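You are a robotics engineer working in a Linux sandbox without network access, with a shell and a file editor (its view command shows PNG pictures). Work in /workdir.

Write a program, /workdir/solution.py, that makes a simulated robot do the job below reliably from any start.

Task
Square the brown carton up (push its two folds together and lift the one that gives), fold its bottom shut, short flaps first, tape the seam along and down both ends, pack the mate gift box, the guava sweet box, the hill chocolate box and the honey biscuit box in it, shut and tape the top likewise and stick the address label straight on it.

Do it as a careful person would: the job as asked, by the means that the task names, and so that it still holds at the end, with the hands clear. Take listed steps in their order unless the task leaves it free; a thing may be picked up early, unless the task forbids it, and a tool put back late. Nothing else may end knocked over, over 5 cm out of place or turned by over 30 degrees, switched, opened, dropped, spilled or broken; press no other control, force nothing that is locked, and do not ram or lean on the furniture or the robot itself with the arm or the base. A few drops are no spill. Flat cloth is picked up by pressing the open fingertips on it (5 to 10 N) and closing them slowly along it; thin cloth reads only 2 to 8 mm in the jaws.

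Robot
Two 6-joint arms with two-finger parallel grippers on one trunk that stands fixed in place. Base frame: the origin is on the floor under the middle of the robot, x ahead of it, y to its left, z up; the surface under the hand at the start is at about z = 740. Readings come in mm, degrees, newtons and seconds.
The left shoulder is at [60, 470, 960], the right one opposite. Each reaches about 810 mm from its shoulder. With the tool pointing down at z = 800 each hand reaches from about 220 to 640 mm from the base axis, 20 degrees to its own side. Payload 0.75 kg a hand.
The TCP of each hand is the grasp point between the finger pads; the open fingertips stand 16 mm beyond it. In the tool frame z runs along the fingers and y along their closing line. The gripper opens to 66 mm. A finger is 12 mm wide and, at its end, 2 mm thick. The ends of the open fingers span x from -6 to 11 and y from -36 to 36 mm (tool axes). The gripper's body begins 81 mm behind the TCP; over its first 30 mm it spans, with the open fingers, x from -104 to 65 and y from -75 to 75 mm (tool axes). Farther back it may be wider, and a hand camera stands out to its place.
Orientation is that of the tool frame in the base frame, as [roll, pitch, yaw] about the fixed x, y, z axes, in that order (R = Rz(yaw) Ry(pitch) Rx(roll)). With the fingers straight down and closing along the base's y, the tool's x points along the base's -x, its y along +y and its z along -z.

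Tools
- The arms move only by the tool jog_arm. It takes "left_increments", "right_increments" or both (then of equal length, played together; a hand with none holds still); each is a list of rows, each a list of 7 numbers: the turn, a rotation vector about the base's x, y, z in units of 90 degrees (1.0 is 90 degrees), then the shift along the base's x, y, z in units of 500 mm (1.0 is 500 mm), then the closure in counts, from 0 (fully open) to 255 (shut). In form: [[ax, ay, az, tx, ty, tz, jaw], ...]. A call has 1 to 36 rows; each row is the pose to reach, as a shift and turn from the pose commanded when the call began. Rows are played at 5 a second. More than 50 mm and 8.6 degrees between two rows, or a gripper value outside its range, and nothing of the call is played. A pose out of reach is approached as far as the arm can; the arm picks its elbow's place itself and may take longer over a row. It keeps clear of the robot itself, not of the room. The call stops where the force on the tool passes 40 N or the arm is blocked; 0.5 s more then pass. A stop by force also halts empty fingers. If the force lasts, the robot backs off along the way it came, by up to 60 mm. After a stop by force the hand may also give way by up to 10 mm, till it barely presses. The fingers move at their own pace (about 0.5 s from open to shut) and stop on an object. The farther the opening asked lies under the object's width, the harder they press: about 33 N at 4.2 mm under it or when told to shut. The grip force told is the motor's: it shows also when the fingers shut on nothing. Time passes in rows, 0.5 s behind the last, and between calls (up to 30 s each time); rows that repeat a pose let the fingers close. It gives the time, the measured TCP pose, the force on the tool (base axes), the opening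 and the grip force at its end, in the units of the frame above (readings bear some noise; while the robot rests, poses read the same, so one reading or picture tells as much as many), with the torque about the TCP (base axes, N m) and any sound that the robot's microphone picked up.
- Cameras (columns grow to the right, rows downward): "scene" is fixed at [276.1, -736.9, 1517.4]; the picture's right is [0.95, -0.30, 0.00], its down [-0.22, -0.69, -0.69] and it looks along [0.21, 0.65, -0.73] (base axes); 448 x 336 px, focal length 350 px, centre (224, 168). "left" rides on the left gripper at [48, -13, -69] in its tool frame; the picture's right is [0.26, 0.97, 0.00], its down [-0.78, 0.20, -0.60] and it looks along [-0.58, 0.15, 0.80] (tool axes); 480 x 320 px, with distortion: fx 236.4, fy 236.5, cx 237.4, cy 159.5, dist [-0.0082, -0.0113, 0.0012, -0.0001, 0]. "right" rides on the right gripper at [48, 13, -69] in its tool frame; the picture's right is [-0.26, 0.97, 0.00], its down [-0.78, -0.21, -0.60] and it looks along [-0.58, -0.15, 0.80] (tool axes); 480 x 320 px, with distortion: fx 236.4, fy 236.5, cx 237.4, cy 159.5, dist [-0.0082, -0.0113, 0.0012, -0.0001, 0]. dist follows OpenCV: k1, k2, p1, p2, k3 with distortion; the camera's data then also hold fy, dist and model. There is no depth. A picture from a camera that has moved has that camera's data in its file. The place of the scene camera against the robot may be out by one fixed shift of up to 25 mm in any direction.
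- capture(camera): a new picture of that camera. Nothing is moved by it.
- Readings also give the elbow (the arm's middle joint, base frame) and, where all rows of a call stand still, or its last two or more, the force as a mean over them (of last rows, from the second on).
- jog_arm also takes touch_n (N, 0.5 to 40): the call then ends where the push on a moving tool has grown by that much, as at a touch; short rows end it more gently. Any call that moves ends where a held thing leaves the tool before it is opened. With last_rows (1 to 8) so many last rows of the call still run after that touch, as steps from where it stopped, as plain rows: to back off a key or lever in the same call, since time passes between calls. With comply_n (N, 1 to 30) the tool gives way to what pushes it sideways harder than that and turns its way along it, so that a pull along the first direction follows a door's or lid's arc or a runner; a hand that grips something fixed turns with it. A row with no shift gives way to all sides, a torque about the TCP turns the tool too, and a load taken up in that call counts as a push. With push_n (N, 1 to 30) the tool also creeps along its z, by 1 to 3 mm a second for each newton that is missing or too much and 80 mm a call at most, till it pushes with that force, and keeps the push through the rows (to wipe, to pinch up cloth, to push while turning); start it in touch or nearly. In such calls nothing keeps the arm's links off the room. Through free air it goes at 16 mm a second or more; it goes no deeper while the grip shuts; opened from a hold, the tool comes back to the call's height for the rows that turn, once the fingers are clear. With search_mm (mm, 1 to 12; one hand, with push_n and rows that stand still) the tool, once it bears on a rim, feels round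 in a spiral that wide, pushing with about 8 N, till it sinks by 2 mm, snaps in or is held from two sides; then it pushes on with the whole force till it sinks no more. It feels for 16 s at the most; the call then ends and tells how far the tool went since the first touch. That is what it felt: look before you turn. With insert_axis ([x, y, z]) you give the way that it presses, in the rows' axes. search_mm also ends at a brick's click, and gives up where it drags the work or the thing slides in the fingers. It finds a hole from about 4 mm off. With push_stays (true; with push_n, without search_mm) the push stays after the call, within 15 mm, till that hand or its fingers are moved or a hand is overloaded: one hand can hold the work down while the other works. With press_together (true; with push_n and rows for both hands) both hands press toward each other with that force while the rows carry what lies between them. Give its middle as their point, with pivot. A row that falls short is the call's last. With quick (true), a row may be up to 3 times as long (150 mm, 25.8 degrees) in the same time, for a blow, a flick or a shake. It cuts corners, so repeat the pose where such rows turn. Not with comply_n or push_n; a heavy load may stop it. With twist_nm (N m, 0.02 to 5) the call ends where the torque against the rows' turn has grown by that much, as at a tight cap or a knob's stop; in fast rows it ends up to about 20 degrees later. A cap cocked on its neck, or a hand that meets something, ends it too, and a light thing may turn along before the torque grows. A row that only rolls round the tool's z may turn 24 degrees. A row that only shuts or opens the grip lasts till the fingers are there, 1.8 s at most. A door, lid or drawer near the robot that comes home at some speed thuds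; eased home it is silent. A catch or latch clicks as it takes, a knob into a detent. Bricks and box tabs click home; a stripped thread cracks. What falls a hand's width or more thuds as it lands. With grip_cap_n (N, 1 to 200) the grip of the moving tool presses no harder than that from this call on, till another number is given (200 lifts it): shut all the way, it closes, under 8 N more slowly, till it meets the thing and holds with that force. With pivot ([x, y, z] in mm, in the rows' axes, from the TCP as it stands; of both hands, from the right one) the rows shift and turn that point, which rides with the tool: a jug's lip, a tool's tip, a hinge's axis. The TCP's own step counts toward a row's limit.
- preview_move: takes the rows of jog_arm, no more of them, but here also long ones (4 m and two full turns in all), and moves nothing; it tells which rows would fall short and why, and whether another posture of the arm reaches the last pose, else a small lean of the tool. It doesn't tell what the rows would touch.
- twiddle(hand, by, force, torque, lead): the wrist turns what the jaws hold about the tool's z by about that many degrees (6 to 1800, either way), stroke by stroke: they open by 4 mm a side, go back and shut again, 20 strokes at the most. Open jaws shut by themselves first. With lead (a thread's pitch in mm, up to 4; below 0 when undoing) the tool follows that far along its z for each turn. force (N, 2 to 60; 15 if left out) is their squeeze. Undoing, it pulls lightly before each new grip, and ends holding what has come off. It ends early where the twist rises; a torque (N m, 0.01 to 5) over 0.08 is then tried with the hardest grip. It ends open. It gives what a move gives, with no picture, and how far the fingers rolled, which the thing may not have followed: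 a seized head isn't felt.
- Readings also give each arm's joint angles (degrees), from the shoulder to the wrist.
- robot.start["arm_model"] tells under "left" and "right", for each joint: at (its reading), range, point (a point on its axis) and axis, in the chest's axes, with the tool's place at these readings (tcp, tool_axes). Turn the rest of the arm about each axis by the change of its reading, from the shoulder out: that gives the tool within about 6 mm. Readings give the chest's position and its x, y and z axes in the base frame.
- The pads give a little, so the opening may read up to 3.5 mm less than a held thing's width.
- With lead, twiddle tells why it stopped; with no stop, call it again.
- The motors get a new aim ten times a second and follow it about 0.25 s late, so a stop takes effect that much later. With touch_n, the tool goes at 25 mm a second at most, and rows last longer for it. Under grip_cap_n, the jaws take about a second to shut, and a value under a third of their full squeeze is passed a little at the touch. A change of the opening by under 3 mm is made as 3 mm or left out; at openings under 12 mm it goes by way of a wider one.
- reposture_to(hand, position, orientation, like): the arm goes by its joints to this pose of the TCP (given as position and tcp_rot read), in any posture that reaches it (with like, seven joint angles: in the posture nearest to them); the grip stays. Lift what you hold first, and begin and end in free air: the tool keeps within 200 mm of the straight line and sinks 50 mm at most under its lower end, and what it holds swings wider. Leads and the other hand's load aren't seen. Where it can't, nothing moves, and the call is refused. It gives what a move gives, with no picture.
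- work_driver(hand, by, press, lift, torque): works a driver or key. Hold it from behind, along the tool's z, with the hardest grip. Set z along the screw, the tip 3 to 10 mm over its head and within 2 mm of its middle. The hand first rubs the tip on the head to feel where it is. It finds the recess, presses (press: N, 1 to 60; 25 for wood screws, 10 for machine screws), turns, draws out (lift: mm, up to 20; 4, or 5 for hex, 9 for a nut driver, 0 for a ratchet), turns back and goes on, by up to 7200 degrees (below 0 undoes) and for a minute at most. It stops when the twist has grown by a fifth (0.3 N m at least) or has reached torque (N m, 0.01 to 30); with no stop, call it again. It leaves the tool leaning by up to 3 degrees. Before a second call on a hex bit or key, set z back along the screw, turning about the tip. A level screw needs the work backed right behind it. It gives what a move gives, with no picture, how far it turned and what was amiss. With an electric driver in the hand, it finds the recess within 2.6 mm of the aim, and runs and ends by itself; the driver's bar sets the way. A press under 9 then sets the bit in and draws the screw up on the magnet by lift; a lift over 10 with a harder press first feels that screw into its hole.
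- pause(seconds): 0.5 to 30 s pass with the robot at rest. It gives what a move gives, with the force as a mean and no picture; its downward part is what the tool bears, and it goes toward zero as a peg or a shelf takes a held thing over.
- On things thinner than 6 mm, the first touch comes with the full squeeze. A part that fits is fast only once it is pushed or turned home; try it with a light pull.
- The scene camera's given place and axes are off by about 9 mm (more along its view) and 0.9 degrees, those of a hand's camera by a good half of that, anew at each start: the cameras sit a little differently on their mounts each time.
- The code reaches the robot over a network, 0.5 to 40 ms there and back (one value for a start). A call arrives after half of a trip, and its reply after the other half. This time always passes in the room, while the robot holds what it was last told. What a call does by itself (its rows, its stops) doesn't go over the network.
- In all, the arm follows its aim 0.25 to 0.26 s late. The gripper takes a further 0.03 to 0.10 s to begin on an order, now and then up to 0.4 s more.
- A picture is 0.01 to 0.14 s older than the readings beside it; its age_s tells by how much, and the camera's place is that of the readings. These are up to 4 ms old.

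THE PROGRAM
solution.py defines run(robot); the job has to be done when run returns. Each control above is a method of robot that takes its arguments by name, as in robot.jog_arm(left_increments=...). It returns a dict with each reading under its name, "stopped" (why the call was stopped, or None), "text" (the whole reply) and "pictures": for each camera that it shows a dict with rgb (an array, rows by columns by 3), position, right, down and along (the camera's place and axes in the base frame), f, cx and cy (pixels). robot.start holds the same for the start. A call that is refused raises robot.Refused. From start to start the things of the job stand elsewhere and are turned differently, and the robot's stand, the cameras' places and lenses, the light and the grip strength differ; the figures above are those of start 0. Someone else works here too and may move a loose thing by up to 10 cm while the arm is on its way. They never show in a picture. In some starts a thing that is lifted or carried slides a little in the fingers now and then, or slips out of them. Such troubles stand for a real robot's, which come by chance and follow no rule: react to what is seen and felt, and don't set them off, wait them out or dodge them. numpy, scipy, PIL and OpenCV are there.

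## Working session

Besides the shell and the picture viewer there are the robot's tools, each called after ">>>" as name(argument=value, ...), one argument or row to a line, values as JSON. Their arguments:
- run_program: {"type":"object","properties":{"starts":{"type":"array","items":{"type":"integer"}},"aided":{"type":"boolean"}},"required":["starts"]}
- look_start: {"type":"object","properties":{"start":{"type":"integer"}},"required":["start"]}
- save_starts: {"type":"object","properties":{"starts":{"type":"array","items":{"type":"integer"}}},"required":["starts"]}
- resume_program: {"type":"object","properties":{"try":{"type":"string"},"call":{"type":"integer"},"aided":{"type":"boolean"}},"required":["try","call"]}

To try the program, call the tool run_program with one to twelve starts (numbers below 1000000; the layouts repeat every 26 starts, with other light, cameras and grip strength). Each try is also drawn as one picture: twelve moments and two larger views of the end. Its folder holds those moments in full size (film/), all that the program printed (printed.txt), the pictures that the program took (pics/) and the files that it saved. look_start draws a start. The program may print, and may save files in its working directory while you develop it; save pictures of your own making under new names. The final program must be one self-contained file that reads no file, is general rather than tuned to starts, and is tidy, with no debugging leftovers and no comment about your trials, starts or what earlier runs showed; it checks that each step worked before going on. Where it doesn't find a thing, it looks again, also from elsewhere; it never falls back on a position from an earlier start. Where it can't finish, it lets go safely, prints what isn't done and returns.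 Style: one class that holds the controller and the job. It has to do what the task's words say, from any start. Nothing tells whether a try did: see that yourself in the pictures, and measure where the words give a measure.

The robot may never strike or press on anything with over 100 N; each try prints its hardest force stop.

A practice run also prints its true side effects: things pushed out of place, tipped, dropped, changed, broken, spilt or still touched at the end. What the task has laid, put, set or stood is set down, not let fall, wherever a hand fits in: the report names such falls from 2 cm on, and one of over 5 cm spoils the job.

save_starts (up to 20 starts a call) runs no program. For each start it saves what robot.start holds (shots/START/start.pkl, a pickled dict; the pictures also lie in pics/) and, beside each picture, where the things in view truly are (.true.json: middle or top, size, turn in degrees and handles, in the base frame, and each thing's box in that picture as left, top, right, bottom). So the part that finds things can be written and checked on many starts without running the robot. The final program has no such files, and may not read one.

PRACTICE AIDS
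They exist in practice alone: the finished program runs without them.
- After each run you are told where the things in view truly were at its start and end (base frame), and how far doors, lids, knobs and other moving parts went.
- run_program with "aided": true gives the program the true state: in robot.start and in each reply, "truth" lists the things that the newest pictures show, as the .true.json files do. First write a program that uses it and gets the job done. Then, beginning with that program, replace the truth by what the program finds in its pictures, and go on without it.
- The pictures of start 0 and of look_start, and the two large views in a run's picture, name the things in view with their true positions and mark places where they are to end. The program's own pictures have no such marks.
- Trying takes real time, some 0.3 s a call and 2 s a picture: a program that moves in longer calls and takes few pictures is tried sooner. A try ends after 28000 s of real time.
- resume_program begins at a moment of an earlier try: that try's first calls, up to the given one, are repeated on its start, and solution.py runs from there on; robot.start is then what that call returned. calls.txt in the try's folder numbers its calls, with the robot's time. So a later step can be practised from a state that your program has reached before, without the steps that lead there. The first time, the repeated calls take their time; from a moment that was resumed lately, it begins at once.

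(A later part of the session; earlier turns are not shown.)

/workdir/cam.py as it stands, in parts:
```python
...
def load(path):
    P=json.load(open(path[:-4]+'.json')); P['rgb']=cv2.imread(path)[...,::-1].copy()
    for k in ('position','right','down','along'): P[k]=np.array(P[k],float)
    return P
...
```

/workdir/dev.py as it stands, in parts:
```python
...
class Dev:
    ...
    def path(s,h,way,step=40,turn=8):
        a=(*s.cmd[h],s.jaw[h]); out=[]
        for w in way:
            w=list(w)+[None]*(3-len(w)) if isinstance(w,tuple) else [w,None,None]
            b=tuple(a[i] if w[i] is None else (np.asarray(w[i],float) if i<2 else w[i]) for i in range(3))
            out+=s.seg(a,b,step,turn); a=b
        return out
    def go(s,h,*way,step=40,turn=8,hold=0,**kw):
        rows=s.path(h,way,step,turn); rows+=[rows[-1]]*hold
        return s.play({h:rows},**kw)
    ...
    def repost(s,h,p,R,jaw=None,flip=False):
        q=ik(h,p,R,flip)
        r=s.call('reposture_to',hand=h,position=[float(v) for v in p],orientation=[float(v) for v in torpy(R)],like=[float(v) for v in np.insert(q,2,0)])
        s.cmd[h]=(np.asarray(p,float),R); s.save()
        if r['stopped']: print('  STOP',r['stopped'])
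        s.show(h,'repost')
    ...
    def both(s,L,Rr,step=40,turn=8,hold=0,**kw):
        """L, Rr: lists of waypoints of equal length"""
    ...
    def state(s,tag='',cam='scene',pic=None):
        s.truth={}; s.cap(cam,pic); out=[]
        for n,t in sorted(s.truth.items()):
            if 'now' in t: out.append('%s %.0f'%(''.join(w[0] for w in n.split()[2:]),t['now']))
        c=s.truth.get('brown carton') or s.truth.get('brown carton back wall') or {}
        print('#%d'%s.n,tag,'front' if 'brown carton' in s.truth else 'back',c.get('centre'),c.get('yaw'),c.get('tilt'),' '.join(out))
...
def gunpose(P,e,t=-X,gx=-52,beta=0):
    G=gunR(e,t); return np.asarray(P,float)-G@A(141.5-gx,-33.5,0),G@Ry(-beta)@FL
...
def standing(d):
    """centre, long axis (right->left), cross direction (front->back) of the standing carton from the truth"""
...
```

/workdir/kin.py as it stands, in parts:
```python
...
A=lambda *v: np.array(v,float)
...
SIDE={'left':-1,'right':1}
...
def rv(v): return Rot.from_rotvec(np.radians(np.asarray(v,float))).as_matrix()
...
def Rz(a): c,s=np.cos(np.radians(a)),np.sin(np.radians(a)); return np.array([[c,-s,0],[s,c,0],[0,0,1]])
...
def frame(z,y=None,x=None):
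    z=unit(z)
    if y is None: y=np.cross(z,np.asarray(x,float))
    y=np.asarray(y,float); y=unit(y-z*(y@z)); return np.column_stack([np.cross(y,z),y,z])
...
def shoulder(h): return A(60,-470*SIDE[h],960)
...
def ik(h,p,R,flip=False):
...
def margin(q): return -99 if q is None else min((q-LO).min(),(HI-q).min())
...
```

```bash
cd /workdir; cat dry.py; cat cam.py; cat vw.py; cat tr.py; cat solution.py; ls runs | tail -5
```

```text
# kinematic dry run of solution.py: python3 dry.py START [RUN CALL]
import warnings; warnings.simplefilter("ignore")
import sys,os,pickle,glob,runpy,numpy as np
sys.path.insert(0,'/workdir')
from kin import *
from tr import T
n=int(sys.argv[1])
class Mock:
    class Refused(Exception): pass
    def __init__(s):
        s.start=pickle.load(open(f'/workdir/shots/{n%26}/start.pkl','rb'))
        s.truth=list(T[n%26].values())+[dict(name='red tape gun',handles=[[400,-600,769]],centre=[480,-560,769],yaw=10,tilt=0,foot_top_z=[740,798])]
        s.start['truth']=s.truth
        s.r={k:v for k,v in s.start.items() if k!='pictures'}
        s.cmd={h:(np.array(s.r[h+'_position']),rpy(s.r[h+'_tcp_rot'])) for h in SIDE}
        if len(sys.argv)>2:
            st=pickle.load(open(glob.glob('/workdir/runs/%03d_start%d/state.pkl'%(int(sys.argv[2]),n))[0],'rb'))
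            s.cmd,_,r=pickle.loads(st[int(sys.argv[3])]); s.r.update(r); s.cmd=dict(s.cmd)
        s.t=0;s.k=0;s.pics=0
    def out(s): s.k+=1; return dict(s.r,stopped=None,text='',truth=s.truth,time_s=s.t)
    def jog_arm(s,**kw):
        for h in SIDE:
            rows=kw.get(h+'_increments')
            if not rows: continue
            c,C=s.cmd[h]; prev=(c,C); bad=None; hit=None; pv=np.array(kw.get('pivot',(0,0,0)),float)
            for w in rows:
                D=rv(np.array(w[:3])*90); p,R=c+np.array(w[3:6])*500+pv-D@pv,D@C
                if not kw.get('quick') and (np.linalg.norm(p-prev[0])>50 or np.linalg.norm(logr(R@prev[1].T))>8.6): print('DRY: row too long',s.k+1,h)
                prev=(p,R); q0=np.delete(s.r[h+'_joint angles'],2); c_=[ik(h,p,R,f) for f in (0,1)]
                if c_[0] is None: bad=(p,None); continue
                q=min((q0+wrap(v-q0) for v in c_),key=lambda v:np.abs(v-q0).sum())
                if margin(q)<3: bad=(p,q)
                s.r[h+'_joint angles']=np.insert(np.clip(q,LO,HI),2,0)
                Wp=fk(h,q,1)[3]
                for nm,pt in (('wrist',Wp-Z*35),('lump',p+R@A(-120,0,-95)),('lump',p+R@A(-120,0,-140)),('cam',p+R@A(72,0,-69)),('rail',p+R@A(0,75,-95)-Z*20*(1-abs(R[2,1]))),('rail',p+R@A(0,-75,-95)-Z*20*(1-abs(R[2,1])))):
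                    if pt[2]<742 or (pt[0]<195 and pt[2]<838): hit=(nm,np.round(pt))
            if hit: print('DRY: hits table/platform in call',s.k+1,h,hit)
            if bad: print('DRY: out of reach in call',s.k+1,h,np.round(bad[0]),None if bad[1] is None else np.round(bad[1]))
            s.r[h+'_grip_width']=max(3,66*(1-w[6]/255)); s.cmd[h]=prev; s.r[h+'_position']=prev[0]; s.r[h+'_tcp_rot']=torpy(prev[1]); L=len(rows)
        s.t+=L*0.2+0.5
        return s.out()
    def reposture_to(s,hand,position,orientation,like):
        h=hand; s.cmd[h]=(np.array(position),rpy(orientation)); s.r[h+'_position']=position; s.r[h+'_tcp_rot']=orientation; s.r[h+'_joint angles']=like; s.t+=4
        if margin(np.delete(like,2))<3: print('DRY: reposture out of reach',h,np.round(like))
        return s.out()
    def capture(s,camera): s.pics+=1; return dict(s.out(),pictures={camera:s.start['pictures'][camera]})
    def pause(s,seconds): s.t+=seconds; return s.out()
m=Mock(); os.makedirs(f'/tmp/dry_start{n}',exist_ok=True); os.chdir(f'/tmp/dry_start{n}')
import io,contextlib
buf=io.StringIO()
try:
    with contextlib.redirect_stdout(buf): runpy.run_path('/workdir/solution.py')['run'](m)
finally:
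    print('\n'.join(l for l in buf.getvalue().split('\n') if 'DRY' in l or 'UNREACH' in l)); print('calls',m.k,'time',round(m.t),'pics',m.pics)
import json,glob,cv2,numpy as np
def load(path):
    P=json.load(open(path[:-4]+'.json')); P['rgb']=cv2.imread(path)[...,::-1].copy()
    for k in ('position','right','down','along'): P[k]=np.array(P[k],float)
    return P
def pics(run,pat='*'):
    return [load(f) for f in sorted(glob.glob('/workdir/runs/%03d_*/pics/%s.png'%(run,pat)))]
def K(P): return np.array([[P['f'],0,P['cx']],[0,P.get('fy',P['f']),P['cy']],[0,0,1]])
def D(P): return np.array(P.get('dist',np.zeros(5)),float)
def Rc(P): return np.column_stack([P['right'],P['down'],P['along']])
def proj(P,pts):
    pts=np.asarray(pts,float); c=(pts.reshape(-1,3)-P['position'])@Rc(P)
    z=np.maximum(c[:,2],1e-3); x,y=c[:,0]/z,c[:,1]/z; k1,k2,p1,p2,k3=D(P); r=np.minimum(x*x+y*y,2.5)
    g=1+k1*r+k2*r*r+k3*r**3
    xd=x*g+2*p1*x*y+p2*(r+2*x*x); yd=y*g+p1*(r+2*y*y)+2*p2*x*y
    k=K(P); return np.stack([k[0,0]*xd+k[0,2],k[1,1]*yd+k[1,2]],-1).reshape(pts.shape[:-1]+(2,))
def ray(P,uv):
    uv=np.asarray(uv,float); n=cv2.undistortPoints(uv.reshape(-1,1,2),K(P),D(P)).reshape(-1,2)
    return (np.column_stack([n,np.ones(len(n))])@Rc(P).T).reshape(uv.shape[:-1]+(3,))
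def onz(P,uv,z):
    d=ray(P,uv); return P['position']+d*((z-P['position'][2])/d[...,2])[...,None]
def ortho(P,o,ex,ey,xr,yr,s=2):
    xs=np.arange(xr[0],xr[1],1/s); ys=np.arange(yr[1],yr[0],-1/s)
    G=np.asarray(o,float)+xs[None,:,None]*np.asarray(ex,float)+ys[:,None,None]*np.asarray(ey,float)
    uv=proj(P,G).astype(np.float32)
    return cv2.remap(P['rgb'],uv[...,0],uv[...,1],cv2.INTER_CUBIC)
def grid(im,xr,yr,s,step=20):
    im=im.copy()
    for x in range(int(np.ceil(xr[0]/step))*step,int(xr[1]),step):
        u=int((x-xr[0])*s); im[:,u]=im[:,u]//2+100; cv2.putText(im,str(x),(u+1,10),0,0.35,(255,255,0),1)
    for y in range(int(np.ceil(yr[0]/step))*step+step,int(yr[1]),step):
        v=int((yr[1]-y)*s); im[v]=im[v]//2+100; cv2.putText(im,str(y),(1,v-1),0,0.35,(255,255,0),1)
    return im
def save(n,im): cv2.imwrite('/workdir/view/'+n+'.png',np.ascontiguousarray(im[...,::-1]))
import sys,cv2,numpy as np,glob
# usage: vw.py run cols scale name1 name2 ...   (names ending with ~ are turned by 180)
def main(run,cols,scale,names,out='view/a.png'):
    import os
    if os.path.exists(out): os.remove(out)
    R=glob.glob('/workdir/runs/%03d_%s'%(int(run.split('_')[0]),'start'+run.split('_')[1] if '_' in run else '*'))[0]+'/'
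    fs=[]
    for n in names:
        fl=n.endswith('~'); n=n.rstrip('~')
        fs+=[(f,fl) for f in sorted(glob.glob(R+n+'.png'))]
    ims=[]
    for f,fl in fs:
        i=cv2.imread(f)
        if fl: i=np.ascontiguousarray(i[::-1,::-1])
        i=cv2.resize(i,None,fx=scale,fy=scale,interpolation=cv2.INTER_CUBIC if scale>1 else cv2.INTER_AREA)
        cv2.putText(i,f.split('/')[-1][:-4],(3,14),cv2.FONT_HERSHEY_SIMPLEX,0.5,(0,255,255),1); ims.append(i)
    h=max(i.shape[0] for i in ims); w=max(i.shape[1] for i in ims)
    M=np.zeros(((len(ims)+cols-1)//cols*h,cols*w,3),np.uint8)
    for k,i in enumerate(ims):
        r,c=divmod(k,cols); M[r*h:r*h+i.shape[0],c*w:c*w+i.shape[1]]=i
    cv2.imwrite(out,M)
if __name__=='__main__': main(sys.argv[1],int(sys.argv[2]),float(sys.argv[3]),sys.argv[4:])
import json,glob,pickle
names=set()
T={}
for s in range(26):
    T[s]={}
    for c in ['scene','left','right']:
        for t in json.load(open(f'shots/{s}/pics/000_{c}.true.json'))['things']:
            T[s][t['name']]=t; names.add(t['name'])
if __name__=='__main__':
    print(sorted(names))
    for s in range(26):
        d=pickle.load(open(f'shots/{s}/start.pkl','rb'))
        def f(n):
            t=T[s].get(n)
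            if not t: return '-'
            return '%d,%d,%d/%d'%(*t['centre'],t['yaw'])
        print(s,'|',f('brown carton'),'|',f('tape gun'),'|',f('label feeder'),'|',f('address label'),'|',f('mate gift box'),f('guava sweet box'),f('hill chocolate box'),f('honey biscuit box'),'| sh',d['arm_model']['left']['point'][1],d['arm_model']['right']['point'][1],d['chest position'])
import sys; sys.path.insert(0,'/workdir')
from dev import *
def run(robot):
    d=Dev(robot,(57,165)); d.lax=1
    h='right'
    c,n=A(349,-102,929),Rz(76)@X; l=np.cross(Z,n); B=np.array([l,n,Z])
    def gp(s,z,e,o=0):
        p,R=gunpose(c+s*l+z*Z+o*n,e,l,beta=50,gx=-52); return p,R@Rz(180)
    def st(tag,cam='right'):
        d.state(tag,cam); g=d.truth['red tape gun']; p,R=d.pose(h); gc=A(*g['centre']); gy=-R[:,1]; gx=unit(gc-A(*g['handles'][0])-17*gy); gy=unit(gy-gx*(gx@gy))
        print('    roller',B@(gc+141.5*gx-50.5*gy-c),'read',B@(p+R@A(122,35,150)-c),'F',B@d.F(h),'M',d.r['right_moment'])
    d.go(h,gp(122,-3,30),gp(140,-3,30),step=5,turn=3,quiet=True); st('a0')
    for k,(s,z,e) in enumerate(((122,0,30),(108,2,30),(106,-20,30),(106,-42,30),(106,-42,38),(106,-42,46),(106,-42,54))):
        d.go(h,gp(s,z,e),step=4,turn=3,quiet=True); st('b%d'%k)
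    d.go(h,gp(150,-42,54),step=8,quiet=True)
    d.go('left',d.c('left')+Z*60,quiet=True)
    d.jgo('left',*d.lookpose('left',c+l*170+n*190+Z*30,c+l*130-Z*50),0,quiet=True); d.cap('left','c0')
    d.go(h,gp(170,100,54),gp(170,100,54,-150),step=15,quiet=True); d.cap('left','c1')
    G=Rz(33); p=A(469,-462,769)+G@A(-52,-17,0); R=G@Ry(-36)@FL@Rz(180)
    d.jgo(h,p+Z*280,R,quiet=True); d.go(h,p+Z*70,quiet=True); d.go(h,p-Z*3,step=10,hold=1); d.grip(h,60,quiet=True); d.go(h,p+Z*130,step=20,quiet=True); d.cap(h); print(d.truth['red tape gun'])
    d.jgo(h,*d.lookpose(h,c-l*200-n*150+Z*70,c-l*124-Z*30),0); d.cap(h,'c2')
057_start13
058_start13
059_start13
060_start13
061_start13
```

```bash
cd /workdir/runs; for r in 024 025 031 041 042 047 052 053 056 057; do echo "=== $r"; cat ${r}_start*/solution.py | tail -n +3; done
```

```text
=== 024
def tilt(t): return frame(A(0,np.sin(np.radians(t)),-np.cos(np.radians(t))),Y)
def run(robot):
    d=Dev(robot,(22,29))
    RR=tilt(35); tipR=A(0,-33,16)
    def st(tag,pic=None):
        d.cap('scene',pic); c=d.truth['brown carton']
        print(tag,'R',d.tip('right',tipR),d.F('right'),'lw',d.ang('left wall'),c['centre'],c['yaw'],c['tilt'])
    d.go('left',d.c('left')+A(0,30,60),d.c('left')+A(-40,150,200),quiet=True)
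    H=A(421,-197,744)
    def at(phi,r=160):
        a=np.radians(phi); return (H+r*A(0,-np.cos(a),np.sin(a))-RR@tipR,RR)
    for top in (130,140):
        d.go('right',*[at(a) for a in np.linspace(102,top,5)],step=12,hold=1,quiet=True); st(top,'s%d'%top)
        d.go('right',*[at(a,165) for a in np.linspace(top,95,5)],at(92,210),step=12,hold=3,quiet=True); st('free','t%d'%top)
        if d.ang('left wall')<75: break
        b=d.truth['brown carton back wall']['centre']; H[1]=d.truth['brown carton']['centre'][1]-120
        f=d.ang('left wall'); d.go('right',at(f+5,200),at(f+5,160),step=10,quiet=True)
=== 025
def tilt(t): return frame(A(0,np.sin(np.radians(t)),-np.cos(np.radians(t))),Y)
def run(robot):
    d=Dev(robot,(24,32))
    RR=tilt(35); tipR=A(0,-33,16)
    H=A(421,-211,744)
    def at(phi,r=160):
        a=np.radians(phi); return (H+r*A(0,-np.cos(a),np.sin(a))-RR@tipR,RR)
    d.go('right',*[at(a,168) for a in np.linspace(130,95,5)],at(92,210),step=12,hold=3,quiet=True); d.state('free',pic='a0')
    d.go('right',d.c('right')+A(-20,-150,30),quiet=True); d.state('free',pic='a1')
    d.call('pause',seconds=15); d.state('free',pic='a2')
=== 031
def flap(H,th,gam=20,depth=64,back=0,dl=0):
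    """H: middle of the back flap's hinge"""
    G=Ry(th); a,l,n=G.T; g=np.radians(gam); z=a*np.cos(g)+l*np.sin(g)
    return H-depth*a+dl*l-back*z,frame(z,y=-n)
def run(robot):
    d=Dev(robot,(25,36))
    H=A(371,-155,907)
    def at(*a,j=0,dz=0,**k):
        p,R=flap(*a,dl=-10,**k); return (p+Z*dz,R,j)
    d.go('right',d.c('right')+A(0,-60,30),quiet=True)
    d.jgo('right',*at(H,8,back=55,dz=130),quiet=True)
    d.go('right',at(H,8,back=55,dz=-12),hold=1); d.state('near',pic='a1'); d.cap('right','r1')
    d.go('right',at(H,5,dz=-4),step=15,hold=1,quiet=True)
    d.go('right',at(H,0,j=255),hold=4); d.state('held')
    for k,(x,z,th) in enumerate([(365,960,10),(365,1000,35),(400,1000,65),(440,990,90),(440,980,105)]):
        d.go('right',at(A(x,-135,z),th,j=255),step=20,turn=6,hold=2); d.state('%d'%th,pic='a%d'%(k+2))
    for k,(x,z,th) in enumerate([(445,960,100),(450,945,95),(455,928,90)]):
        d.go('right',at(A(x,-135,z),th,j=255),step=10,turn=6,hold=2); d.state('%d'%th)
    d.go('right',at(A(x,-135,z),th),hold=3,quiet=True); d.go('right',at(A(x,-135,z),th,back=80),step=20,quiet=True); d.state('free',pic='a7')
=== 041
def wipe(h,c,l,n,a,w=66,r=66,dz=0,tau=0,back=0,dn=15):
    """outer fingertip on a short flap; w: opening"""
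    out=-SIDE[h]*np.cross(Z,n); a,tau=np.radians([a,tau]); f=Z*np.cos(a)-out*np.sin(a); nn=out*np.cos(a)+Z*np.sin(a)
    z=-Z*np.cos(tau)-out*np.sin(tau); z=z*np.cos(0.17)+n*np.sin(0.17); R=frame(z,x=-n); y=R[:,1]*np.sign(R[:,1]@out)
    return (c+Z*(923+dz)-SIDE[h]*122*l+dn*n+r*f+2*nn-w/2*y-R@A(0,0,16+back),R,255*(1-w/66) if w>4 else 255)
def run(robot):
    d=Dev(robot,(40,58))
    c,l,n=A(371.2,-67.5,0),Rz(-1)@Y,Rz(-18)@X
    op=lambda h,**k: (*wipe(h,c,l,n,0,3.5,**k)[:2],0)
    d.play({h:d.jpath(h,*op(h,back=70,tau=15)) for h in SIDE},quiet=True)
    d.both(*[[op(h,back=35,tau=8),op(h)] for h in SIDE],step=15,quiet=True)
    d.both(*[[wipe(h,c,l,n,0,3.5)] for h in SIDE],hold=3,quiet=True)
    n=Rz(2)@np.cross(l,Z)
    d.both(*[[wipe(h,c,l,n,0,3.5)] for h in SIDE],turn=4,hold=1,quiet=True); d.state('sq')
    off=None
    for k,seq in enumerate([((8,12),(16,18),(24,24)),((34,30),(46,36),(60,40)),((75,40),(90,40)),((102,40),(114,40),(124,40))]):
        off=d.follow({h:[wipe(h,c,l,n,a,w,tau=min(a/5,15),r=66-max(0,a-90)/4) for a,w in seq] for h in SIDE},off,log=k>0); d.state('%d'%seq[-1][0],pic='a%d'%(k+3))
        if not off: return
    d.both(*[[wipe(h,c,l,n,100,40,dz=125,tau=28)] for h in SIDE],step=25,quiet=True); d.state('up',pic='a7')
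=== 042
def wipe(h,c,l,n,a,w=66,r=66,dz=0,tau=0,back=0,dn=15):
    """outer fingertip on a short flap; w: opening"""
    out=-SIDE[h]*np.cross(Z,n); a,tau=np.radians([a,tau]); f=Z*np.cos(a)-out*np.sin(a); nn=out*np.cos(a)+Z*np.sin(a)
    z=-Z*np.cos(tau)-out*np.sin(tau); z=z*np.cos(0.17)+n*np.sin(0.17); R=frame(z,x=-n); y=R[:,1]*np.sign(R[:,1]@out)
    return (c+Z*(923+dz)-SIDE[h]*122*l+dn*n+r*f+2*nn-w/2*y-R@A(0,0,16+back),R,255*(1-w/66) if w>4 else 255)
def run(robot):
    d=Dev(robot,(41,71))
    c,l,n=A(371.2,-67.5,0),Rz(-1)@Y,Rz(-18)@X
    n=Rz(2)@np.cross(l,Z)
    off={h:d.c(h)-wipe(h,c,l,n,60,40,tau=12)[0] for h in SIDE}
    for k,seq in enumerate([((75,36),(90,32)),((102,30),(114,30)),((124,30),(132,30))]):
        off=d.follow({h:[wipe(h,c,l,n,a,w,tau=min((a-30)/2,30),r=66-max(0,a-90)/4) for a,w in seq] for h in SIDE},off,log=True); d.state('%d'%seq[-1][0],pic='a%d'%(k+3))
        if not off: break
    d.both(*[[wipe(h,c,l,n,100,30,dz=30,tau=30),wipe(h,c,l,n,100,30,dz=125,tau=35)] for h in SIDE],step=25,quiet=True); d.state('up',pic='a7')
=== 047
def run(robot):
    d=Dev(robot,(42,80))
    c0={h:d.c(h) for h in SIDE}
    def up(t): d.both(*[[c0[h]+Z*110] for h in SIDE],step=25,quiet=True); d.state(t)
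    def down(t,dz=0): d.both(*[[c0[h]+Z*dz] for h in SIDE],step=25,quiet=True); d.state(t)
    d.call('pause',seconds=30); d.state('held'); up('after 30 s')
    d.call('pause',seconds=10); d.state('10 s later')
    for k in range(3): down('down'); up('up')
    down('down')
    d.both(*[[(c0[h]-Z*25-SIDE[h]*Y*25,Rx(SIDE[h]*-12)@d.cmd[h][1],255)] for h in SIDE],step=8); d.state('deep')
    d.both(*[[c0[h]-Z*40-SIDE[h]*Y*45] for h in SIDE],step=8); d.state('deep')
    d.both(*[[c0[h]] for h in SIDE],step=25,quiet=True); up('up')
=== 052
def run(robot):
    d=Dev(robot,(50,105)); d.lax=1
    c,n=A(387,-93,927),Rz(58)@X; l=np.cross(Z,n)
    d.call('pause',seconds=3)
    d.cmd={h:d.pose(h) for h in SIDE}
    def P(h,rho,w,**k):
        out=-SIDE[h]*n
        return pliers(c+87*out,out,-SIDE[h]*l,rho,w,**k)
    d.both(*[[(d.c(h)+Z*6,None,120),(d.c(h)+Z*20-SIDE[h]*l*45,P(h,45,40,gam=50)[1],60),(d.c(h)+Z*50-SIDE[h]*l*55,P(h,30,40,gam=30)[1]),(d.c(h)+Z*110-SIDE[h]*l*45-Y*40*(h=="right"),P(h,10,40,gam=15)[1])] for h in SIDE],step=15,quiet=True); d.state('out',pic='a0')
    if 'dry' not in os.getcwd(): c,l,n=standing(d); n=np.cross(l,Z); c=c+927*Z
    print(c,l)
    def W(h,a,w,**k):
        out=-SIDE[h]*n
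        return wipe(c+87*out,out,-SIDE[h]*l,a,w,gam=20,x=-SIDE[h]*l,**k)
    d.play({h:d.jpath(h,*W(h,5,60,back=70,tau=25,ds=20)) for h in SIDE},quiet=True)
    d.both(*[[W(h,5,60,back=b,tau=25,ds=10) for b in (40,0)] for h in SIDE],step=20,quiet=True); d.state('in',pic='b0')
    off=None
    for k,seq in enumerate([((20,55),(32,50)),((46,44),(60,40)),((75,36),(90,36),)]):
        off=d.follow({h:[W(h,a,w,tau=25,r=60,ds=5+a/2.2) for a,w in seq] for h in SIDE},off,log=True,gain=0.5,fmax=26); d.state('%d'%seq[-1][0],pic='b%d'%(k+1))
        if not off: break
=== 053
def run(robot):
    d=Dev(robot,(52,120)); d.lax=1
    c,n=A(386,-105,927),Rz(71)@X; l=np.cross(Z,n)
    def W(h,a,w,**k):
        out=-SIDE[h]*n
        return wipe(c+87*out,out,-SIDE[h]*l,a,w,gam=20,x=-SIDE[h]*l,**k)
    h='left'
    d.go(h,(d.pose(h)[0]+Z*5,d.pose(h)[1],0),W(h,35,66,tau=25,r=64,ds=60),step=15); d.state('open',pic='a0')
    off=d.follow({h:[W(h,a,66,tau=t,r=62,ds=65,dz=dz) for a,t,dz in ((50,20,0),(65,15,0),(80,5,0),(90,0,-2),(90,0,-4))]},log=True,gain=0.5,fmax=22); d.state('shut',pic='a1')
    d.go('right',(d.c('right')+Z*30,None,0),d.c('right')+A(0,-150,120)); d.state('free',pic='a2')
    d.cap('left','a3')
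    print(d.truth)
=== 056
def run(robot):
    d=Dev(robot,(53,131)); d.lax=1
    h='right'
    d.go('left',(d.pose('left')[0]-Z*18,d.pose('left')[1]),quiet=True)
    G=Rz(33); c=A(469,-462,769); p=c+G@A(-52,-17,0); R=G@Ry(-36)@FL@Rz(180)
    d.jgo(h,p+Z*130,R,60,quiet=True); d.settle({h:(p+Z*60,R)},n=2); d.cap(h,'a0')
    d.go(h,d.c(h)-Z*58,step=15); d.settle({h:(p+2*Z,R)},n=1); d.show(h)
    d.grip(h,255,n=5); d.cap(h,'a1'); gunstate(d)
    d.go(h,d.c(h)+Z*100,step=10,hold=2); d.cap(h,'a2'); gunstate(d)
    d.go(h,d.c(h)+Z*150,step=15,hold=3); d.cap(h,'a3'); gunstate(d); d.cap('scene','a4')
=== 057
def run(robot):
    d=Dev(robot,(56,145)); d.lax=1
    h='right'
    c,n=A(387,-114,929),Rz(80)@X; l=np.cross(Z,n); B=np.array([l,n,Z])
    def gp(s,z,e,o=0):
        p,R=gunpose(c+s*l+z*Z+o*n,e,l,beta=50,gx=-57); return p,R@Rz(180)
    def st(tag,cam='right'):
        d.state(tag,cam,pic=tag); P=gunstate(d); d.show(h); print('   M',d.r['right_moment'],None if P is None else B@(P-c))
    d.jgo(h,*gp(-150,-10,85,-110),quiet=True); d.go(h,gp(-150,-30,86),hold=2,quiet=True); st('a0')
    d.go(h,gp(-120,-30,86),step=8,quiet=True); st('a1')
    d.go(h,gp(-115,10,80),gp(-105,25,70),gp(-80,15,60),step=8,turn=3,quiet=True); st('a2')
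    d.go(h,gp(-30,0,55),step=8,quiet=True); st('a3')
    d.go('left',d.c('left')+Z*35+n*30,d.c('left')+Z*70+n*90,quiet=True); st('a4','scene')
    RL=frame(-Z-n*1.0,x=Z); p=c+l*20+n*70-RL[:,2]*16
    d.jgo('left',p+Z*45,RL,150,quiet=True); d.go('left',p-Z*18,step=10); st('a5','left')
    d.go(h,gp(40,-3,50),step=8,quiet=True); st('b0','left')
    d.go(h,gp(120,-3,42),step=8,quiet=True); st('b1','scene')
    d.go(h,gp(150,-3,38),step=8,quiet=True); st('b2','scene')
```

View /workdir/start0/pics/000_scene.png

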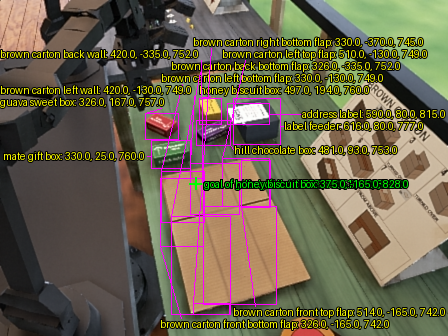

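```bash
cd /workdir; cat > /tmp/map1.py <<'E'
import sys; sys.path.insert(0,'/workdir')
from dev import *
def score(h,poses):
    best=-99
    for f in (0,1):
        m=99; prev=None
        for p,R in poses:
            q=ik(h,p,R,f)
            if q is None: m=-99;break
            W=p-R[:,2]*L3; dist=np.linalg.norm(W-shoulder(h))
            m=min(m,margin(q),(596-dist)/2,abs(q[4])-12)
            for pt in (W-Z*40,p+R@A(-120,0,-95),p+R@A(-120,0,-140),p+R@A(72,0,-69)):
                m=min(m,(pt[2]-745)/2,max(pt[0]-215,pt[2]-845)/2)
            if prev is not None and np.abs(q-prev).max()>100: m=min(m,-5)
            prev=q
        best=max(best,m)
    return best
S=[(-150,-40,86),(-115,-40,86),(-115,10,80),(-105,25,70),(-80,15,60),(-30,0,55),(40,-3,45),(100,-3,35),(140,-3,30),(106,-42,30),(150,-42,40)]
for mir in (1,0):
  for top in (929,846):
    print('mirror',mir,'top',top)
    for tz in range(0,360,15):
        t=Rz(tz)@X; row=[]
        for cy in (-250,-200,-150,-100,-50,0):
            c=A(380,cy,top); P=[]
            for s,z,e in S:
                if mir: p,R=gunpose(c+s*t+z*Z,e,t,beta=50,gx=-52); R=R@Rz(180)
                else: p,R=gunpose(c+s*t+z*Z,e,t,beta=50,gx=-52)
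                P.append((p,R))
            row.append(score('right',P))
        if max(row)>-3: print('  t',tz,np.round(row))
E
python3 /tmp/map1.py
```

```text
mirror 1 top 929
  t 120 [ 24.  -2. -99. -99. -99. -99.]
  t 135 [ 34.  33.  18. -99. -99. -99.]
  t 150 [ 30.  31.  33.  36.  19. -15.]
  t 165 [ 24.  23.  24.  18.   8. -11.]
  t 180 [ 17.  12.   5. -12. -99. -99.]
mirror 1 top 846
  t 120 [ 18.   9. -99. -99. -99. -99.]
  t 135 [ 23.  23.  20.   4. -99. -99.]
  t 150 [14. 15. 19. 22. 26.  4.]
  t 165 [ 6.  7.  9. 13. 16. 13.]
  t 180 [  3.  -5.  -5.   4.   1. -99.]
mirror 0 top 929
mirror 0 top 846
  t 210 [  4. -20. -99. -99. -99. -99.]
```

```bash
cd /workdir; cat > /tmp/map2.py <<'E'
import sys; sys.path.insert(0,'/workdir')
from dev import *
exec(open('/tmp/map1.py').read().split('S=[')[0].split('from dev import *')[1])
def sq(h,c,n,phi,tau,cam,gap=0):
    o=-SIDE[h]*n; T=rv(n*phi); a=T@Z; t=np.radians(tau)
    z=-o*np.cos(t)-a*np.sin(t); R=frame(z,x=cam*a)
    return c+(89+gap)*o-R@A(0,0,16),R
for yaw in (45,60,75,90):
  n=Rz(yaw)@X
  for cam in (1,-1):
    for sg in (1,-1):
      out=[]
      for h in ('left','right'):
        t0,t1=(25,15) if cam==1 else (15,25)
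        P=[sq(h,A(385,-100,850),n,0,t0,cam,25)]+[sq(h,A(385,-100,z),n,sg*phi,tau,cam) for z,phi,tau in ((850,0,t0),(940,0,t0/2),(940,30,0),(940,60,0),(940,90,0),(940,120,0),(940,150,0),(940,180,-t1/2),(815,180,-t1))]+[sq(h,A(385,-100,815),n,180,-t1,cam,25)]
        out.append(round(score(h,P)))
        if yaw==60:
            print(h,[np.round(ik(h,*P[k])).astype(int) for k in (0,5,9) if ik(h,*P[k]) is not None])
      print(yaw,cam,sg,out)
E
python3 /tmp/map2.py
```

```text
45 1 1 [-99, -19]
45 1 -1 [-99, -19]
45 -1 1 [-99, -23]
45 -1 -1 [-99, -23]
left [array([32, 60, 53, 67, 79, 70]), array([ 33,  60,  52,  91,  88, 157]), array([  33,   69,   48,   78,   80, -116])]
right [array([ 31,  15, 153, 147,  55,   7]), array([ 32,  16, 152, 151,  79,  96]), array([ 33,  35, 147, 153,  77, 179])]
60 1 1 [1, -2]
left [array([32, 60, 53, 67, 79, 70]), array([ 33,  60,  52,  91,  88, -23]), array([  33,   69,   48,   78,   80, -116])]
right [array([ 31,  15, 153, 147,  55,   7]), array([ 32,  16, 152, 151,  79, -84]), array([ 33,  35, 147, 153,  77, 179])]
60 1 -1 [1, -5]
left [array([  31,   64,   51,   77,   83, -115]), array([ 33,  60,  52,  91,  88, -23]), array([35, 65, 50, 69, 76, 69])]
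right [array([  29,   25,  154,  149,   74, -179]), array([ 32,  16, 152, 151,  79, -84]), array([ 34,  26, 147, 152,  59,   4])]
60 -1 1 [4, -4]
left [array([  31,   64,   51,   77,   83, -115]), array([ 33,  60,  52,  91,  88, 157]), array([35, 65, 50, 69, 76, 69])]
right [array([  29,   25,  154,  149,   74, -179]), array([ 32,  16, 152, 151,  79,  96]), array([ 34,  26, 147, 152,  59,   4])]
60 -1 -1 [4, -3]
75 1 1 [11, 11]
75 1 -1 [11, 0]
75 -1 1 [4, 4]
75 -1 -1 [4, 4]
90 1 1 [11, 11]
90 1 -1 [11, 11]
90 -1 1 [4, 4]
90 -1 -1 [4, 4]
```

```bash
cd /workdir/runs; cat 047_start13/printed.txt | cut -c1-220 | head -50; cat 047_start13/calls.txt | tail -32 | cut -c1-120; echo; cat 042_start13/printed.txt | cut -c1-200 | head -40
```

```text
#82 held front [287.0, -60.0, 876.0] -94.0 90 bbf 0 btf 4 bw 93 fbf -1 lbf 128 ltf -0 lw 87 rbf 122 rtf -0 rw 87
#84 after 30 s front [285.0, -62.0, 876.0] -95.0 90 bbf 0 bw 92 fbf -1 lbf 77 ltf -0 lw 88 rbf 74 rtf -0 rw 88
#86 10 s later front [285.0, -62.0, 876.0] -95.0 90 bbf 0 bw 92 fbf -1 lbf 77 ltf -0 lw 88 rbf 74 rtf -0 rw 88
#88 down front [287.0, -62.0, 876.0] -95.0 90 bbf 0 btf 2 bw 92 fbf -1 lbf 128 ltf -0 lw 88 rbf 122 rtf -0 rw 88
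#90 up front [280.0, -63.0, 876.0] -96.0 90 bbf 0 bw 92 fbf -1 lbf 77 ltf -0 lw 88 rbf 74 rtf -0 rw 88
#92 down front [282.0, -63.0, 876.0] -96.0 90 bbf 0 btf 1 bw 92 fbf -1 lbf 128 ltf -0 lw 88 rbf 122 rtf -0 rw 88
#94 up front [275.0, -62.0, 876.0] -96.0 90 bbf 0 bw 92 fbf -1 lbf 77 ltf -0 lw 88 rbf 74 rtf -0 rw 88
#96 down front [278.0, -62.0, 876.0] -96.0 90 bbf 0 btf 1 bw 92 fbf -1 lbf 129 ltf -0 lw 88 rbf 122 rtf -0 rw 88
#98 up front [271.0, -61.0, 876.0] -97.0 90 bbf 0 bw 92 fbf -1 lbf 77 ltf -0 lw 88 rbf 74 rtf -0 rw 88
#100 down front [274.0, -61.0, 876.0] -97.0 90 bbf 0 btf 1 bw 92 fbf -1 lbf 129 ltf -0 lw 88 rbf 122 rtf -0 rw 88
#101  l p [390.   22.9 911.4] e [ -6.7 -19.2  21.7] [-4.1 -2.5 -1.1] F [ 0.1 -8.3  8.8] w 0.0 q [52 27 84  5 44 51]
#101  r p [ 387.4 -158.5  899.7] e [ 5.7 18.1 24.7] [ 5.2 -2.6 -1.7] F [-4.   3.7 14. ] w 0.0 q [ 39  11 112  17  34  29]
#102 deep front [270.0, -60.0, 876.0] -96.0 90 bbf 1 btf -2 bw 92 fbf -1 lbf 138 ltf -0 lw 88 rbf 134 rtf -0 rw 88
  STOP stopped in row 4 (right hand): the force on the tool passed its limit at 40 N (the readings are from after the stop); the commanded pose is now the measured one
#103  l p [385.4  22.2 914. ] e [0. 0. 0.] [0. 0. 0.] F [-1.8  2.2  1.4] w 0.0 q [52 25 87  6 39 49]
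#103  r p [ 383.6 -156.1  901.5] e [0. 0. 0.] [0. 0. 0.] F [-2.1 -1.2  0.2] w 0.0 q [ 40  10 113  20  32  24]
#104 deep front [266.0, -59.0, 876.0] -96.0 90 bbf 2 btf -4 bw 93 fbf -1 lbf 134 ltf -0 lw 87 rbf 130 rtf -0 rw 87
#107 up front [269.0, -61.0, 876.0] -96.0 90 bbf 1 bw 92 fbf -1 lbf 80 ltf -0 lw 88 rbf 87 rtf -0 rw 88
76 85.2 s jog_arm
77 85.2 s capture
78 86.8 s jog_arm
79 87.8 s jog_arm
80 87.8 s capture
81 118.3 s pause
82 118.3 s capture
83 119.8 s jog_arm
84 119.8 s capture
85 130.3 s pause
86 130.3 s capture
87 131.9 s jog_arm
88 131.9 s capture
89 133.4 s jog_arm
90 133.4 s capture
91 134.9 s jog_arm
92 134.9 s capture
93 136.5 s jog_arm
94 136.5 s capture
95 138.0 s jog_arm
96 138.0 s capture
97 139.5 s jog_arm
98 139.5 s capture
99 141.1 s jog_arm
100 141.1 s capture
101 142.6 s jog_arm
102 142.6 s capture
103 144.3 s jog_arm
104 144.3 s capture
105 145.0 s jog_arm
106 146.5 s jog_arm
107 146.5 s capture

   #72 l miss [ 3.7 -3.2 -5.5] off [-20.8 -14.    3.6] F [ 8.  -1.   4.6]
   #72 r miss [-0.3  5.1 -5.5] off [-12.2  10.1   3.2] F [ 2.9 -1.3  2.6]
   #73 l miss [-12.4 -11.6  -2.5] off [-12.1  -5.9   5.3] F [ 7.2 -6.5  1.4]
   #73 r miss [-10.2  14.3   0.7] off [-5.1  0.1  2.6] F [2.7 3.5 4. ]
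#74 90 front [280.0, -60.0, 876.0] -94.0 90 bbf -2 btf -1 bw 92 fbf -2 lbf 96 ltf -0 lw 88 rbf 91 rw 88
   #75 l miss [-16.  -12.1   0.3] off [-0.9  2.6  5.1] F [ 5.  -8.5  0.7]
   #75 r miss [-8.3  9.5  3.7] off [ 0.7 -6.5  0.1] F [1.4 4.6 2.7]
   #76 l miss [-10.9  -7.5  -0.2] off [6.7 7.8 5.2] F [  4.  -10.6   0.1]
   #76 r miss [-1.7  2.3  6.1] off [ 1.9 -8.2 -4.2] F [0.1 2.7 4.4]
#77 114 front [285.0, -61.0, 876.0] -94.0 90 bbf -2 bw 92 fbf -2 ftf 1 lbf 116 ltf -0 lw 88 rbf 109 rtf -0
   #78 l miss [-5.1 -3.2 -1.4] off [10.2 10.1  6.2] F [  2.9 -10.7  -0.1]
   #78 r miss [1.1 2.7 6.1] off [  1.1 -10.1  -8.5] F [0.5 3.8 7.7]
   #79 l miss [-4.7 -6.4  6.4] off [13.5 14.5  1.7] F [  4.2 -13.2   1.7]
   #79 r miss [1.3 7.5 9. ] off [  0.2 -15.3 -14.8] F [ 1.   7.1 12.9]
#80 132 front [288.0, -60.0, 876.0] -94.0 90 bbf 0 btf 4 bw 93 fbf -2 lbf 128 ltf -0 lw 87 rbf 120 rtf -0
#82 up front [287.0, -58.0, 876.0] -95.0 90 bbf 0 bw 92 fbf -1 lbf 70 ltf -0 lw 88 rbf 65 rtf -0 rw 88
```

```bash
cd /workdir/runs; tail -30 061_start13/calls.txt | cut -c1-150; cat 061_start13/printed.txt | cut -c1-200 | tail -32; python3 - <<'E'
import json
for t in json.load(open('/workdir/shots/13/pics/000_scene.true.json'))['things']:
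    if 'carton' not in t['name'] or t['name']=='brown carton': print(t)
E
```

```text
166 226.7 s jog_arm
167 226.7 s capture
168 228.2 s jog_arm
169 228.3 s capture
170 229.6 s jog_arm
171 229.6 s capture
172 231.3 s jog_arm
173 231.3 s capture
174 233.0 s jog_arm
175 233.0 s capture
176 235.0 s jog_arm
177 235.0 s capture
178 236.9 s jog_arm
179 236.9 s capture
180 238.8 s jog_arm
181 238.8 s capture
182 240.6 s jog_arm
183 241.5 s jog_arm
184 246.1 s jog_arm
185 246.1 s capture
186 250.6 s jog_arm
187 250.6 s capture
188 257.8 s jog_arm
189 259.7 s jog_arm
190 262.0 s jog_arm
191 263.8 s jog_arm
192 265.7 s jog_arm
193 265.7 s capture
194 271.0 s jog_arm
195 271.0 s capture
   ['heard: rip']
#167 a0 back [367.0, -17.0, 876.0] None None bbf 90 btf -4 bw 89 fbf 90 lbf 90 ltf -0 lw 91
    roller [127.6  -3.2   8.5] read [131.6  -0.1   1.5] F [-2.  -4.2  0.4] M [-0.08, -0.28, -0.02]
#169 b0 back [367.0, -17.0, 876.0] None None bbf 90 btf -4 bw 89 fbf 90 lbf 90 ltf -0 lw 91
    roller [137.7  -3.3 -19. ] read [130.5  -0.7 -11.8] F [ 6.6  6.2 -4.5] M [0.08, 0.61, -0.14]
   ['heard: rip']
#171 b1 back [367.0, -17.0, 876.0] None None bbf 90 btf -4 bw 89 fbf 90 lbf 90 ltf -0 lw 91
    roller [136.8  -0.2 -29.4] read [120.6   0.6 -11.5] F [ 8.5  5.9 -5.1] M [0.13, 0.86, -0.25]
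   ['heard: rip']
#173 b2 back [367.0, -17.0, 876.0] None None bbf 90 btf -3 bw 89 fbf 90 lbf 90 ltf -0 lw 91
    roller [134.6   0.4 -41.6] read [119.8   1.1 -25.1] F [ 5.4 -0.8 -1. ] M [0.05, 0.9, -0.22]
#175 b3 back [368.0, -17.0, 876.0] None None bbf 90 btf -3 bw 89 fbf 90 lbf 90 ltf -0 lw 91
    roller [134.6   0.6 -63.6] read [119.5   1.2 -46.5] F [ 5.5 -0.7 -1.2] M [0.09, 0.87, -0.09]
#177 b4 back [368.0, -17.0, 876.0] None None bbf 90 btf -3 bw 89 fbf 90 lbf 90 ltf -0 lw 91
    roller [134.7   1.3 -69.3] read [117.5   1.7 -53.7] F [ 7.2  5.4 -5.7] M [0.29, 0.68, -0.04]
#179 b5 back [368.0, -17.0, 876.0] None None bbf 90 btf -3 bw 89 fbf 90 lbf 90 ltf -0 lw 91
    roller [138.7  -2.5 -66.5] read [119.8  -0.6 -53.1] F [ 6.9  1.  -5.5] M [0.14, 0.48, -0.09]
#181 b6 back [368.0, -17.0, 876.0] None None bbf 90 btf -3 bw 89 fbf 90 lbf 90 ltf -0 lw 91
    roller [147.8  -0.6 -63.1] read [126.6   1.1 -52.4] F [ 7.8  0.8 -2.3] M [0.12, 0.59, -0.11]
   ['heard: snap']
#190  r p [ 433.8 -502.8  770.9] e [-0.8  1.8  4.9] [0.2 0.7 2. ] F [-2.4  0.8  6.5] w 21.9 q [-20  24 132  87  29  44]
{'name': 'red tape gun', 'centre': [471.0, -457.0, 769.0], 'size': [307.0, 125.0, 58.0], 'yaw': 34.0, 'tilt': 0, 'foot_top_z': [740.0, 798.0], 'handles': [[403.0, -523.0, 769.0]]}
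#194  r p [ 517.3 -221.4  959.5] e [ 0.1 -1.4 -2.7] [-1.2 -0.1 -0.5] F [-11.1  -2.   -0.4] w 65.8 q [ 13  44  54  46  98 -46]
{'name': 'brown carton', 'centre': [417.0, -67.0, 742.0], 'size': [240.0, 101.0, 4.0], 'yaw': -90.0, 'tilt': 0, 'foot_top_z': [740.0, 743.0], 'box': [204, 194, 244, 204]}
{'name': 'mate gift box', 'centre': [360.0, 134.0, 760.0], 'size': [105.0, 55.0, 40.0], 'yaw': 50.0, 'tilt': 0, 'foot_top_z': [740.0, 780.0], 'box': [213, 203, 264, 249]}
{'name': 'guava sweet box', 'centre': [309.0, 264.0, 757.0], 'size': [90.0, 54.0, 34.0], 'yaw': -138.0, 'tilt': 0, 'foot_top_z': [740.0, 774.0], 'box': [223, 258, 273, 305]}
{'name': 'hill chocolate box', 'centre': [490.0, 172.0, 753.0], 'size': [100.0, 48.0, 26.0], 'yaw': -16.0, 'tilt': 0, 'foot_top_z': [740.0, 766.0], 'box': [157, 209, 204, 248]}
{'name': 'honey biscuit box', 'centre': [434.0, 314.0, 760.0], 'size': [85.0, 55.0, 40.0], 'yaw': -30.0, 'tilt': 0, 'foot_top_z': [740.0, 780.0], 'box': [158, 261, 206, 315]}
{'name': 'address label', 'centre': [613.0, 115.0, 815.0], 'size': [76.0, 114.0, 0.0], 'yaw': -76.0, 'tilt': 0, 'foot_top_z': [814.0, 816.0], 'box': [110, 170, 163, 195]}
{'name': 'label feeder', 'centre': [638.0, 121.0, 777.0], 'size': [120.0, 118.0, 75.0], 'yaw': -76.0, 'tilt': 0, 'foot_top_z': [740.0, 815.0], 'box': [96, 165, 154, 221]}
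```

```bash
cd /workdir; cat >> dev.py <<'E'
def sq(h,c,n,phi,tau,gap=0,cam=1):
    """both fingertips across a long wall, turned by phi about n"""
    o=-SIDE[h]*n; a=rv(n*phi)@Z; t=np.radians(tau)
    R=frame(-o*np.cos(t)-a*np.sin(t),x=cam*a)
    return c+(89+gap)*o-R@A(0,0,16),R,0
E
cat > solution.py <<'E'
import sys; sys.path.insert(0,'/workdir')
from dev import *
def run(robot):
    d=Dev(robot,(61,192)); d.lax=1
    d.state('start',pic='a0')
    c,n=A(355,-97,850),Rz(77)@X
    if 'dry' not in os.getcwd():
        c,l,n=standing(d); n=np.cross(l,Z); c=c+850*Z
    print(c,n)
    d.go('right',d.c('right')+Z*100,quiet=True)
    for h in SIDE:
        p,R,_=sq(h,c+Z*60,n,0,25,60); d.repost(h,p,R)
    d.both(*[[sq(h,c,n,0,25,30)] for h in SIDE],step=20,hold=1); d.state('near',pic='a1')
    d.both(*[[sq(h,c,n,0,25,-18)] for h in SIDE],step=8,hold=2); d.state('sq',pic='a2')
    c=A(385,-80,0); n=Rz(82)@X
    for k,(z,phi,tau) in enumerate(((950,0,12),(950,45,0),(950,90,0),(950,135,0),(950,180,-12),(830,180,-22),(812,180,-22))):
        d.both(*[[sq(h,c+Z*z,n,phi,tau,-18)] for h in SIDE],step=15,turn=5,hold=2); d.state('%d'%phi,pic='a%d'%(k+3))
    d.both(*[[sq(h,c+Z*812,n,180,-22,30)] for h in SIDE],step=10); d.state('free',pic='b0')
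E
python3 dry.py 13 61 192
```

```text
DRY: out of reach in call 15 left [397.   6. 950.] [ 36.  39.  95. 110.  70. 178.]
DRY: out of reach in call 17 left [397.   6. 953.] [ 37.  33.  94.  98.  60. 234.]
DRY: out of reach in call 17 right [ 373. -166.  953.] [ 21.  14. 130. 107.  63. 215.]
DRY: out of reach in call 19 left [397.   5. 836.] [ 38.  45.  92.  96.  54. 227.]
DRY: out of reach in call 19 right [ 373. -165.  836.] [ 23.  30. 128. 111.  58. 202.]
DRY: out of reach in call 21 left [397.   5. 818.] [ 38.  47.  91.  97.  54. 225.]
DRY: out of reach in call 21 right [ 373. -165.  818.] [ 23.  34. 128. 113.  59. 199.]
DRY: out of reach in call 23 left [404.  53. 818.] [ 32.  45.  98.  95.  58. 221.]
DRY: out of reach in call 23 right [ 366. -213.  818.] [ 15.  32. 132. 106.  63. 196.]
calls 24 time 32 pics 11
```

```bash
cd /workdir; sed -i 's/(950,45,0),(950,90,0),(950,135,0),(950,180,-12),(830,180,-22),(812,180,-22)/(950,-45,0),(950,-90,0),(950,-135,0),(950,-180,-12),(830,-180,-22),(812,-180,-22)/; s/A(385,-80,0); n=Rz(82)/A(375,-60,0); n=Rz(85)/' solution.py; python3 dry.py 13 61 192
```

```text
calls 24 time 32 pics 11
```

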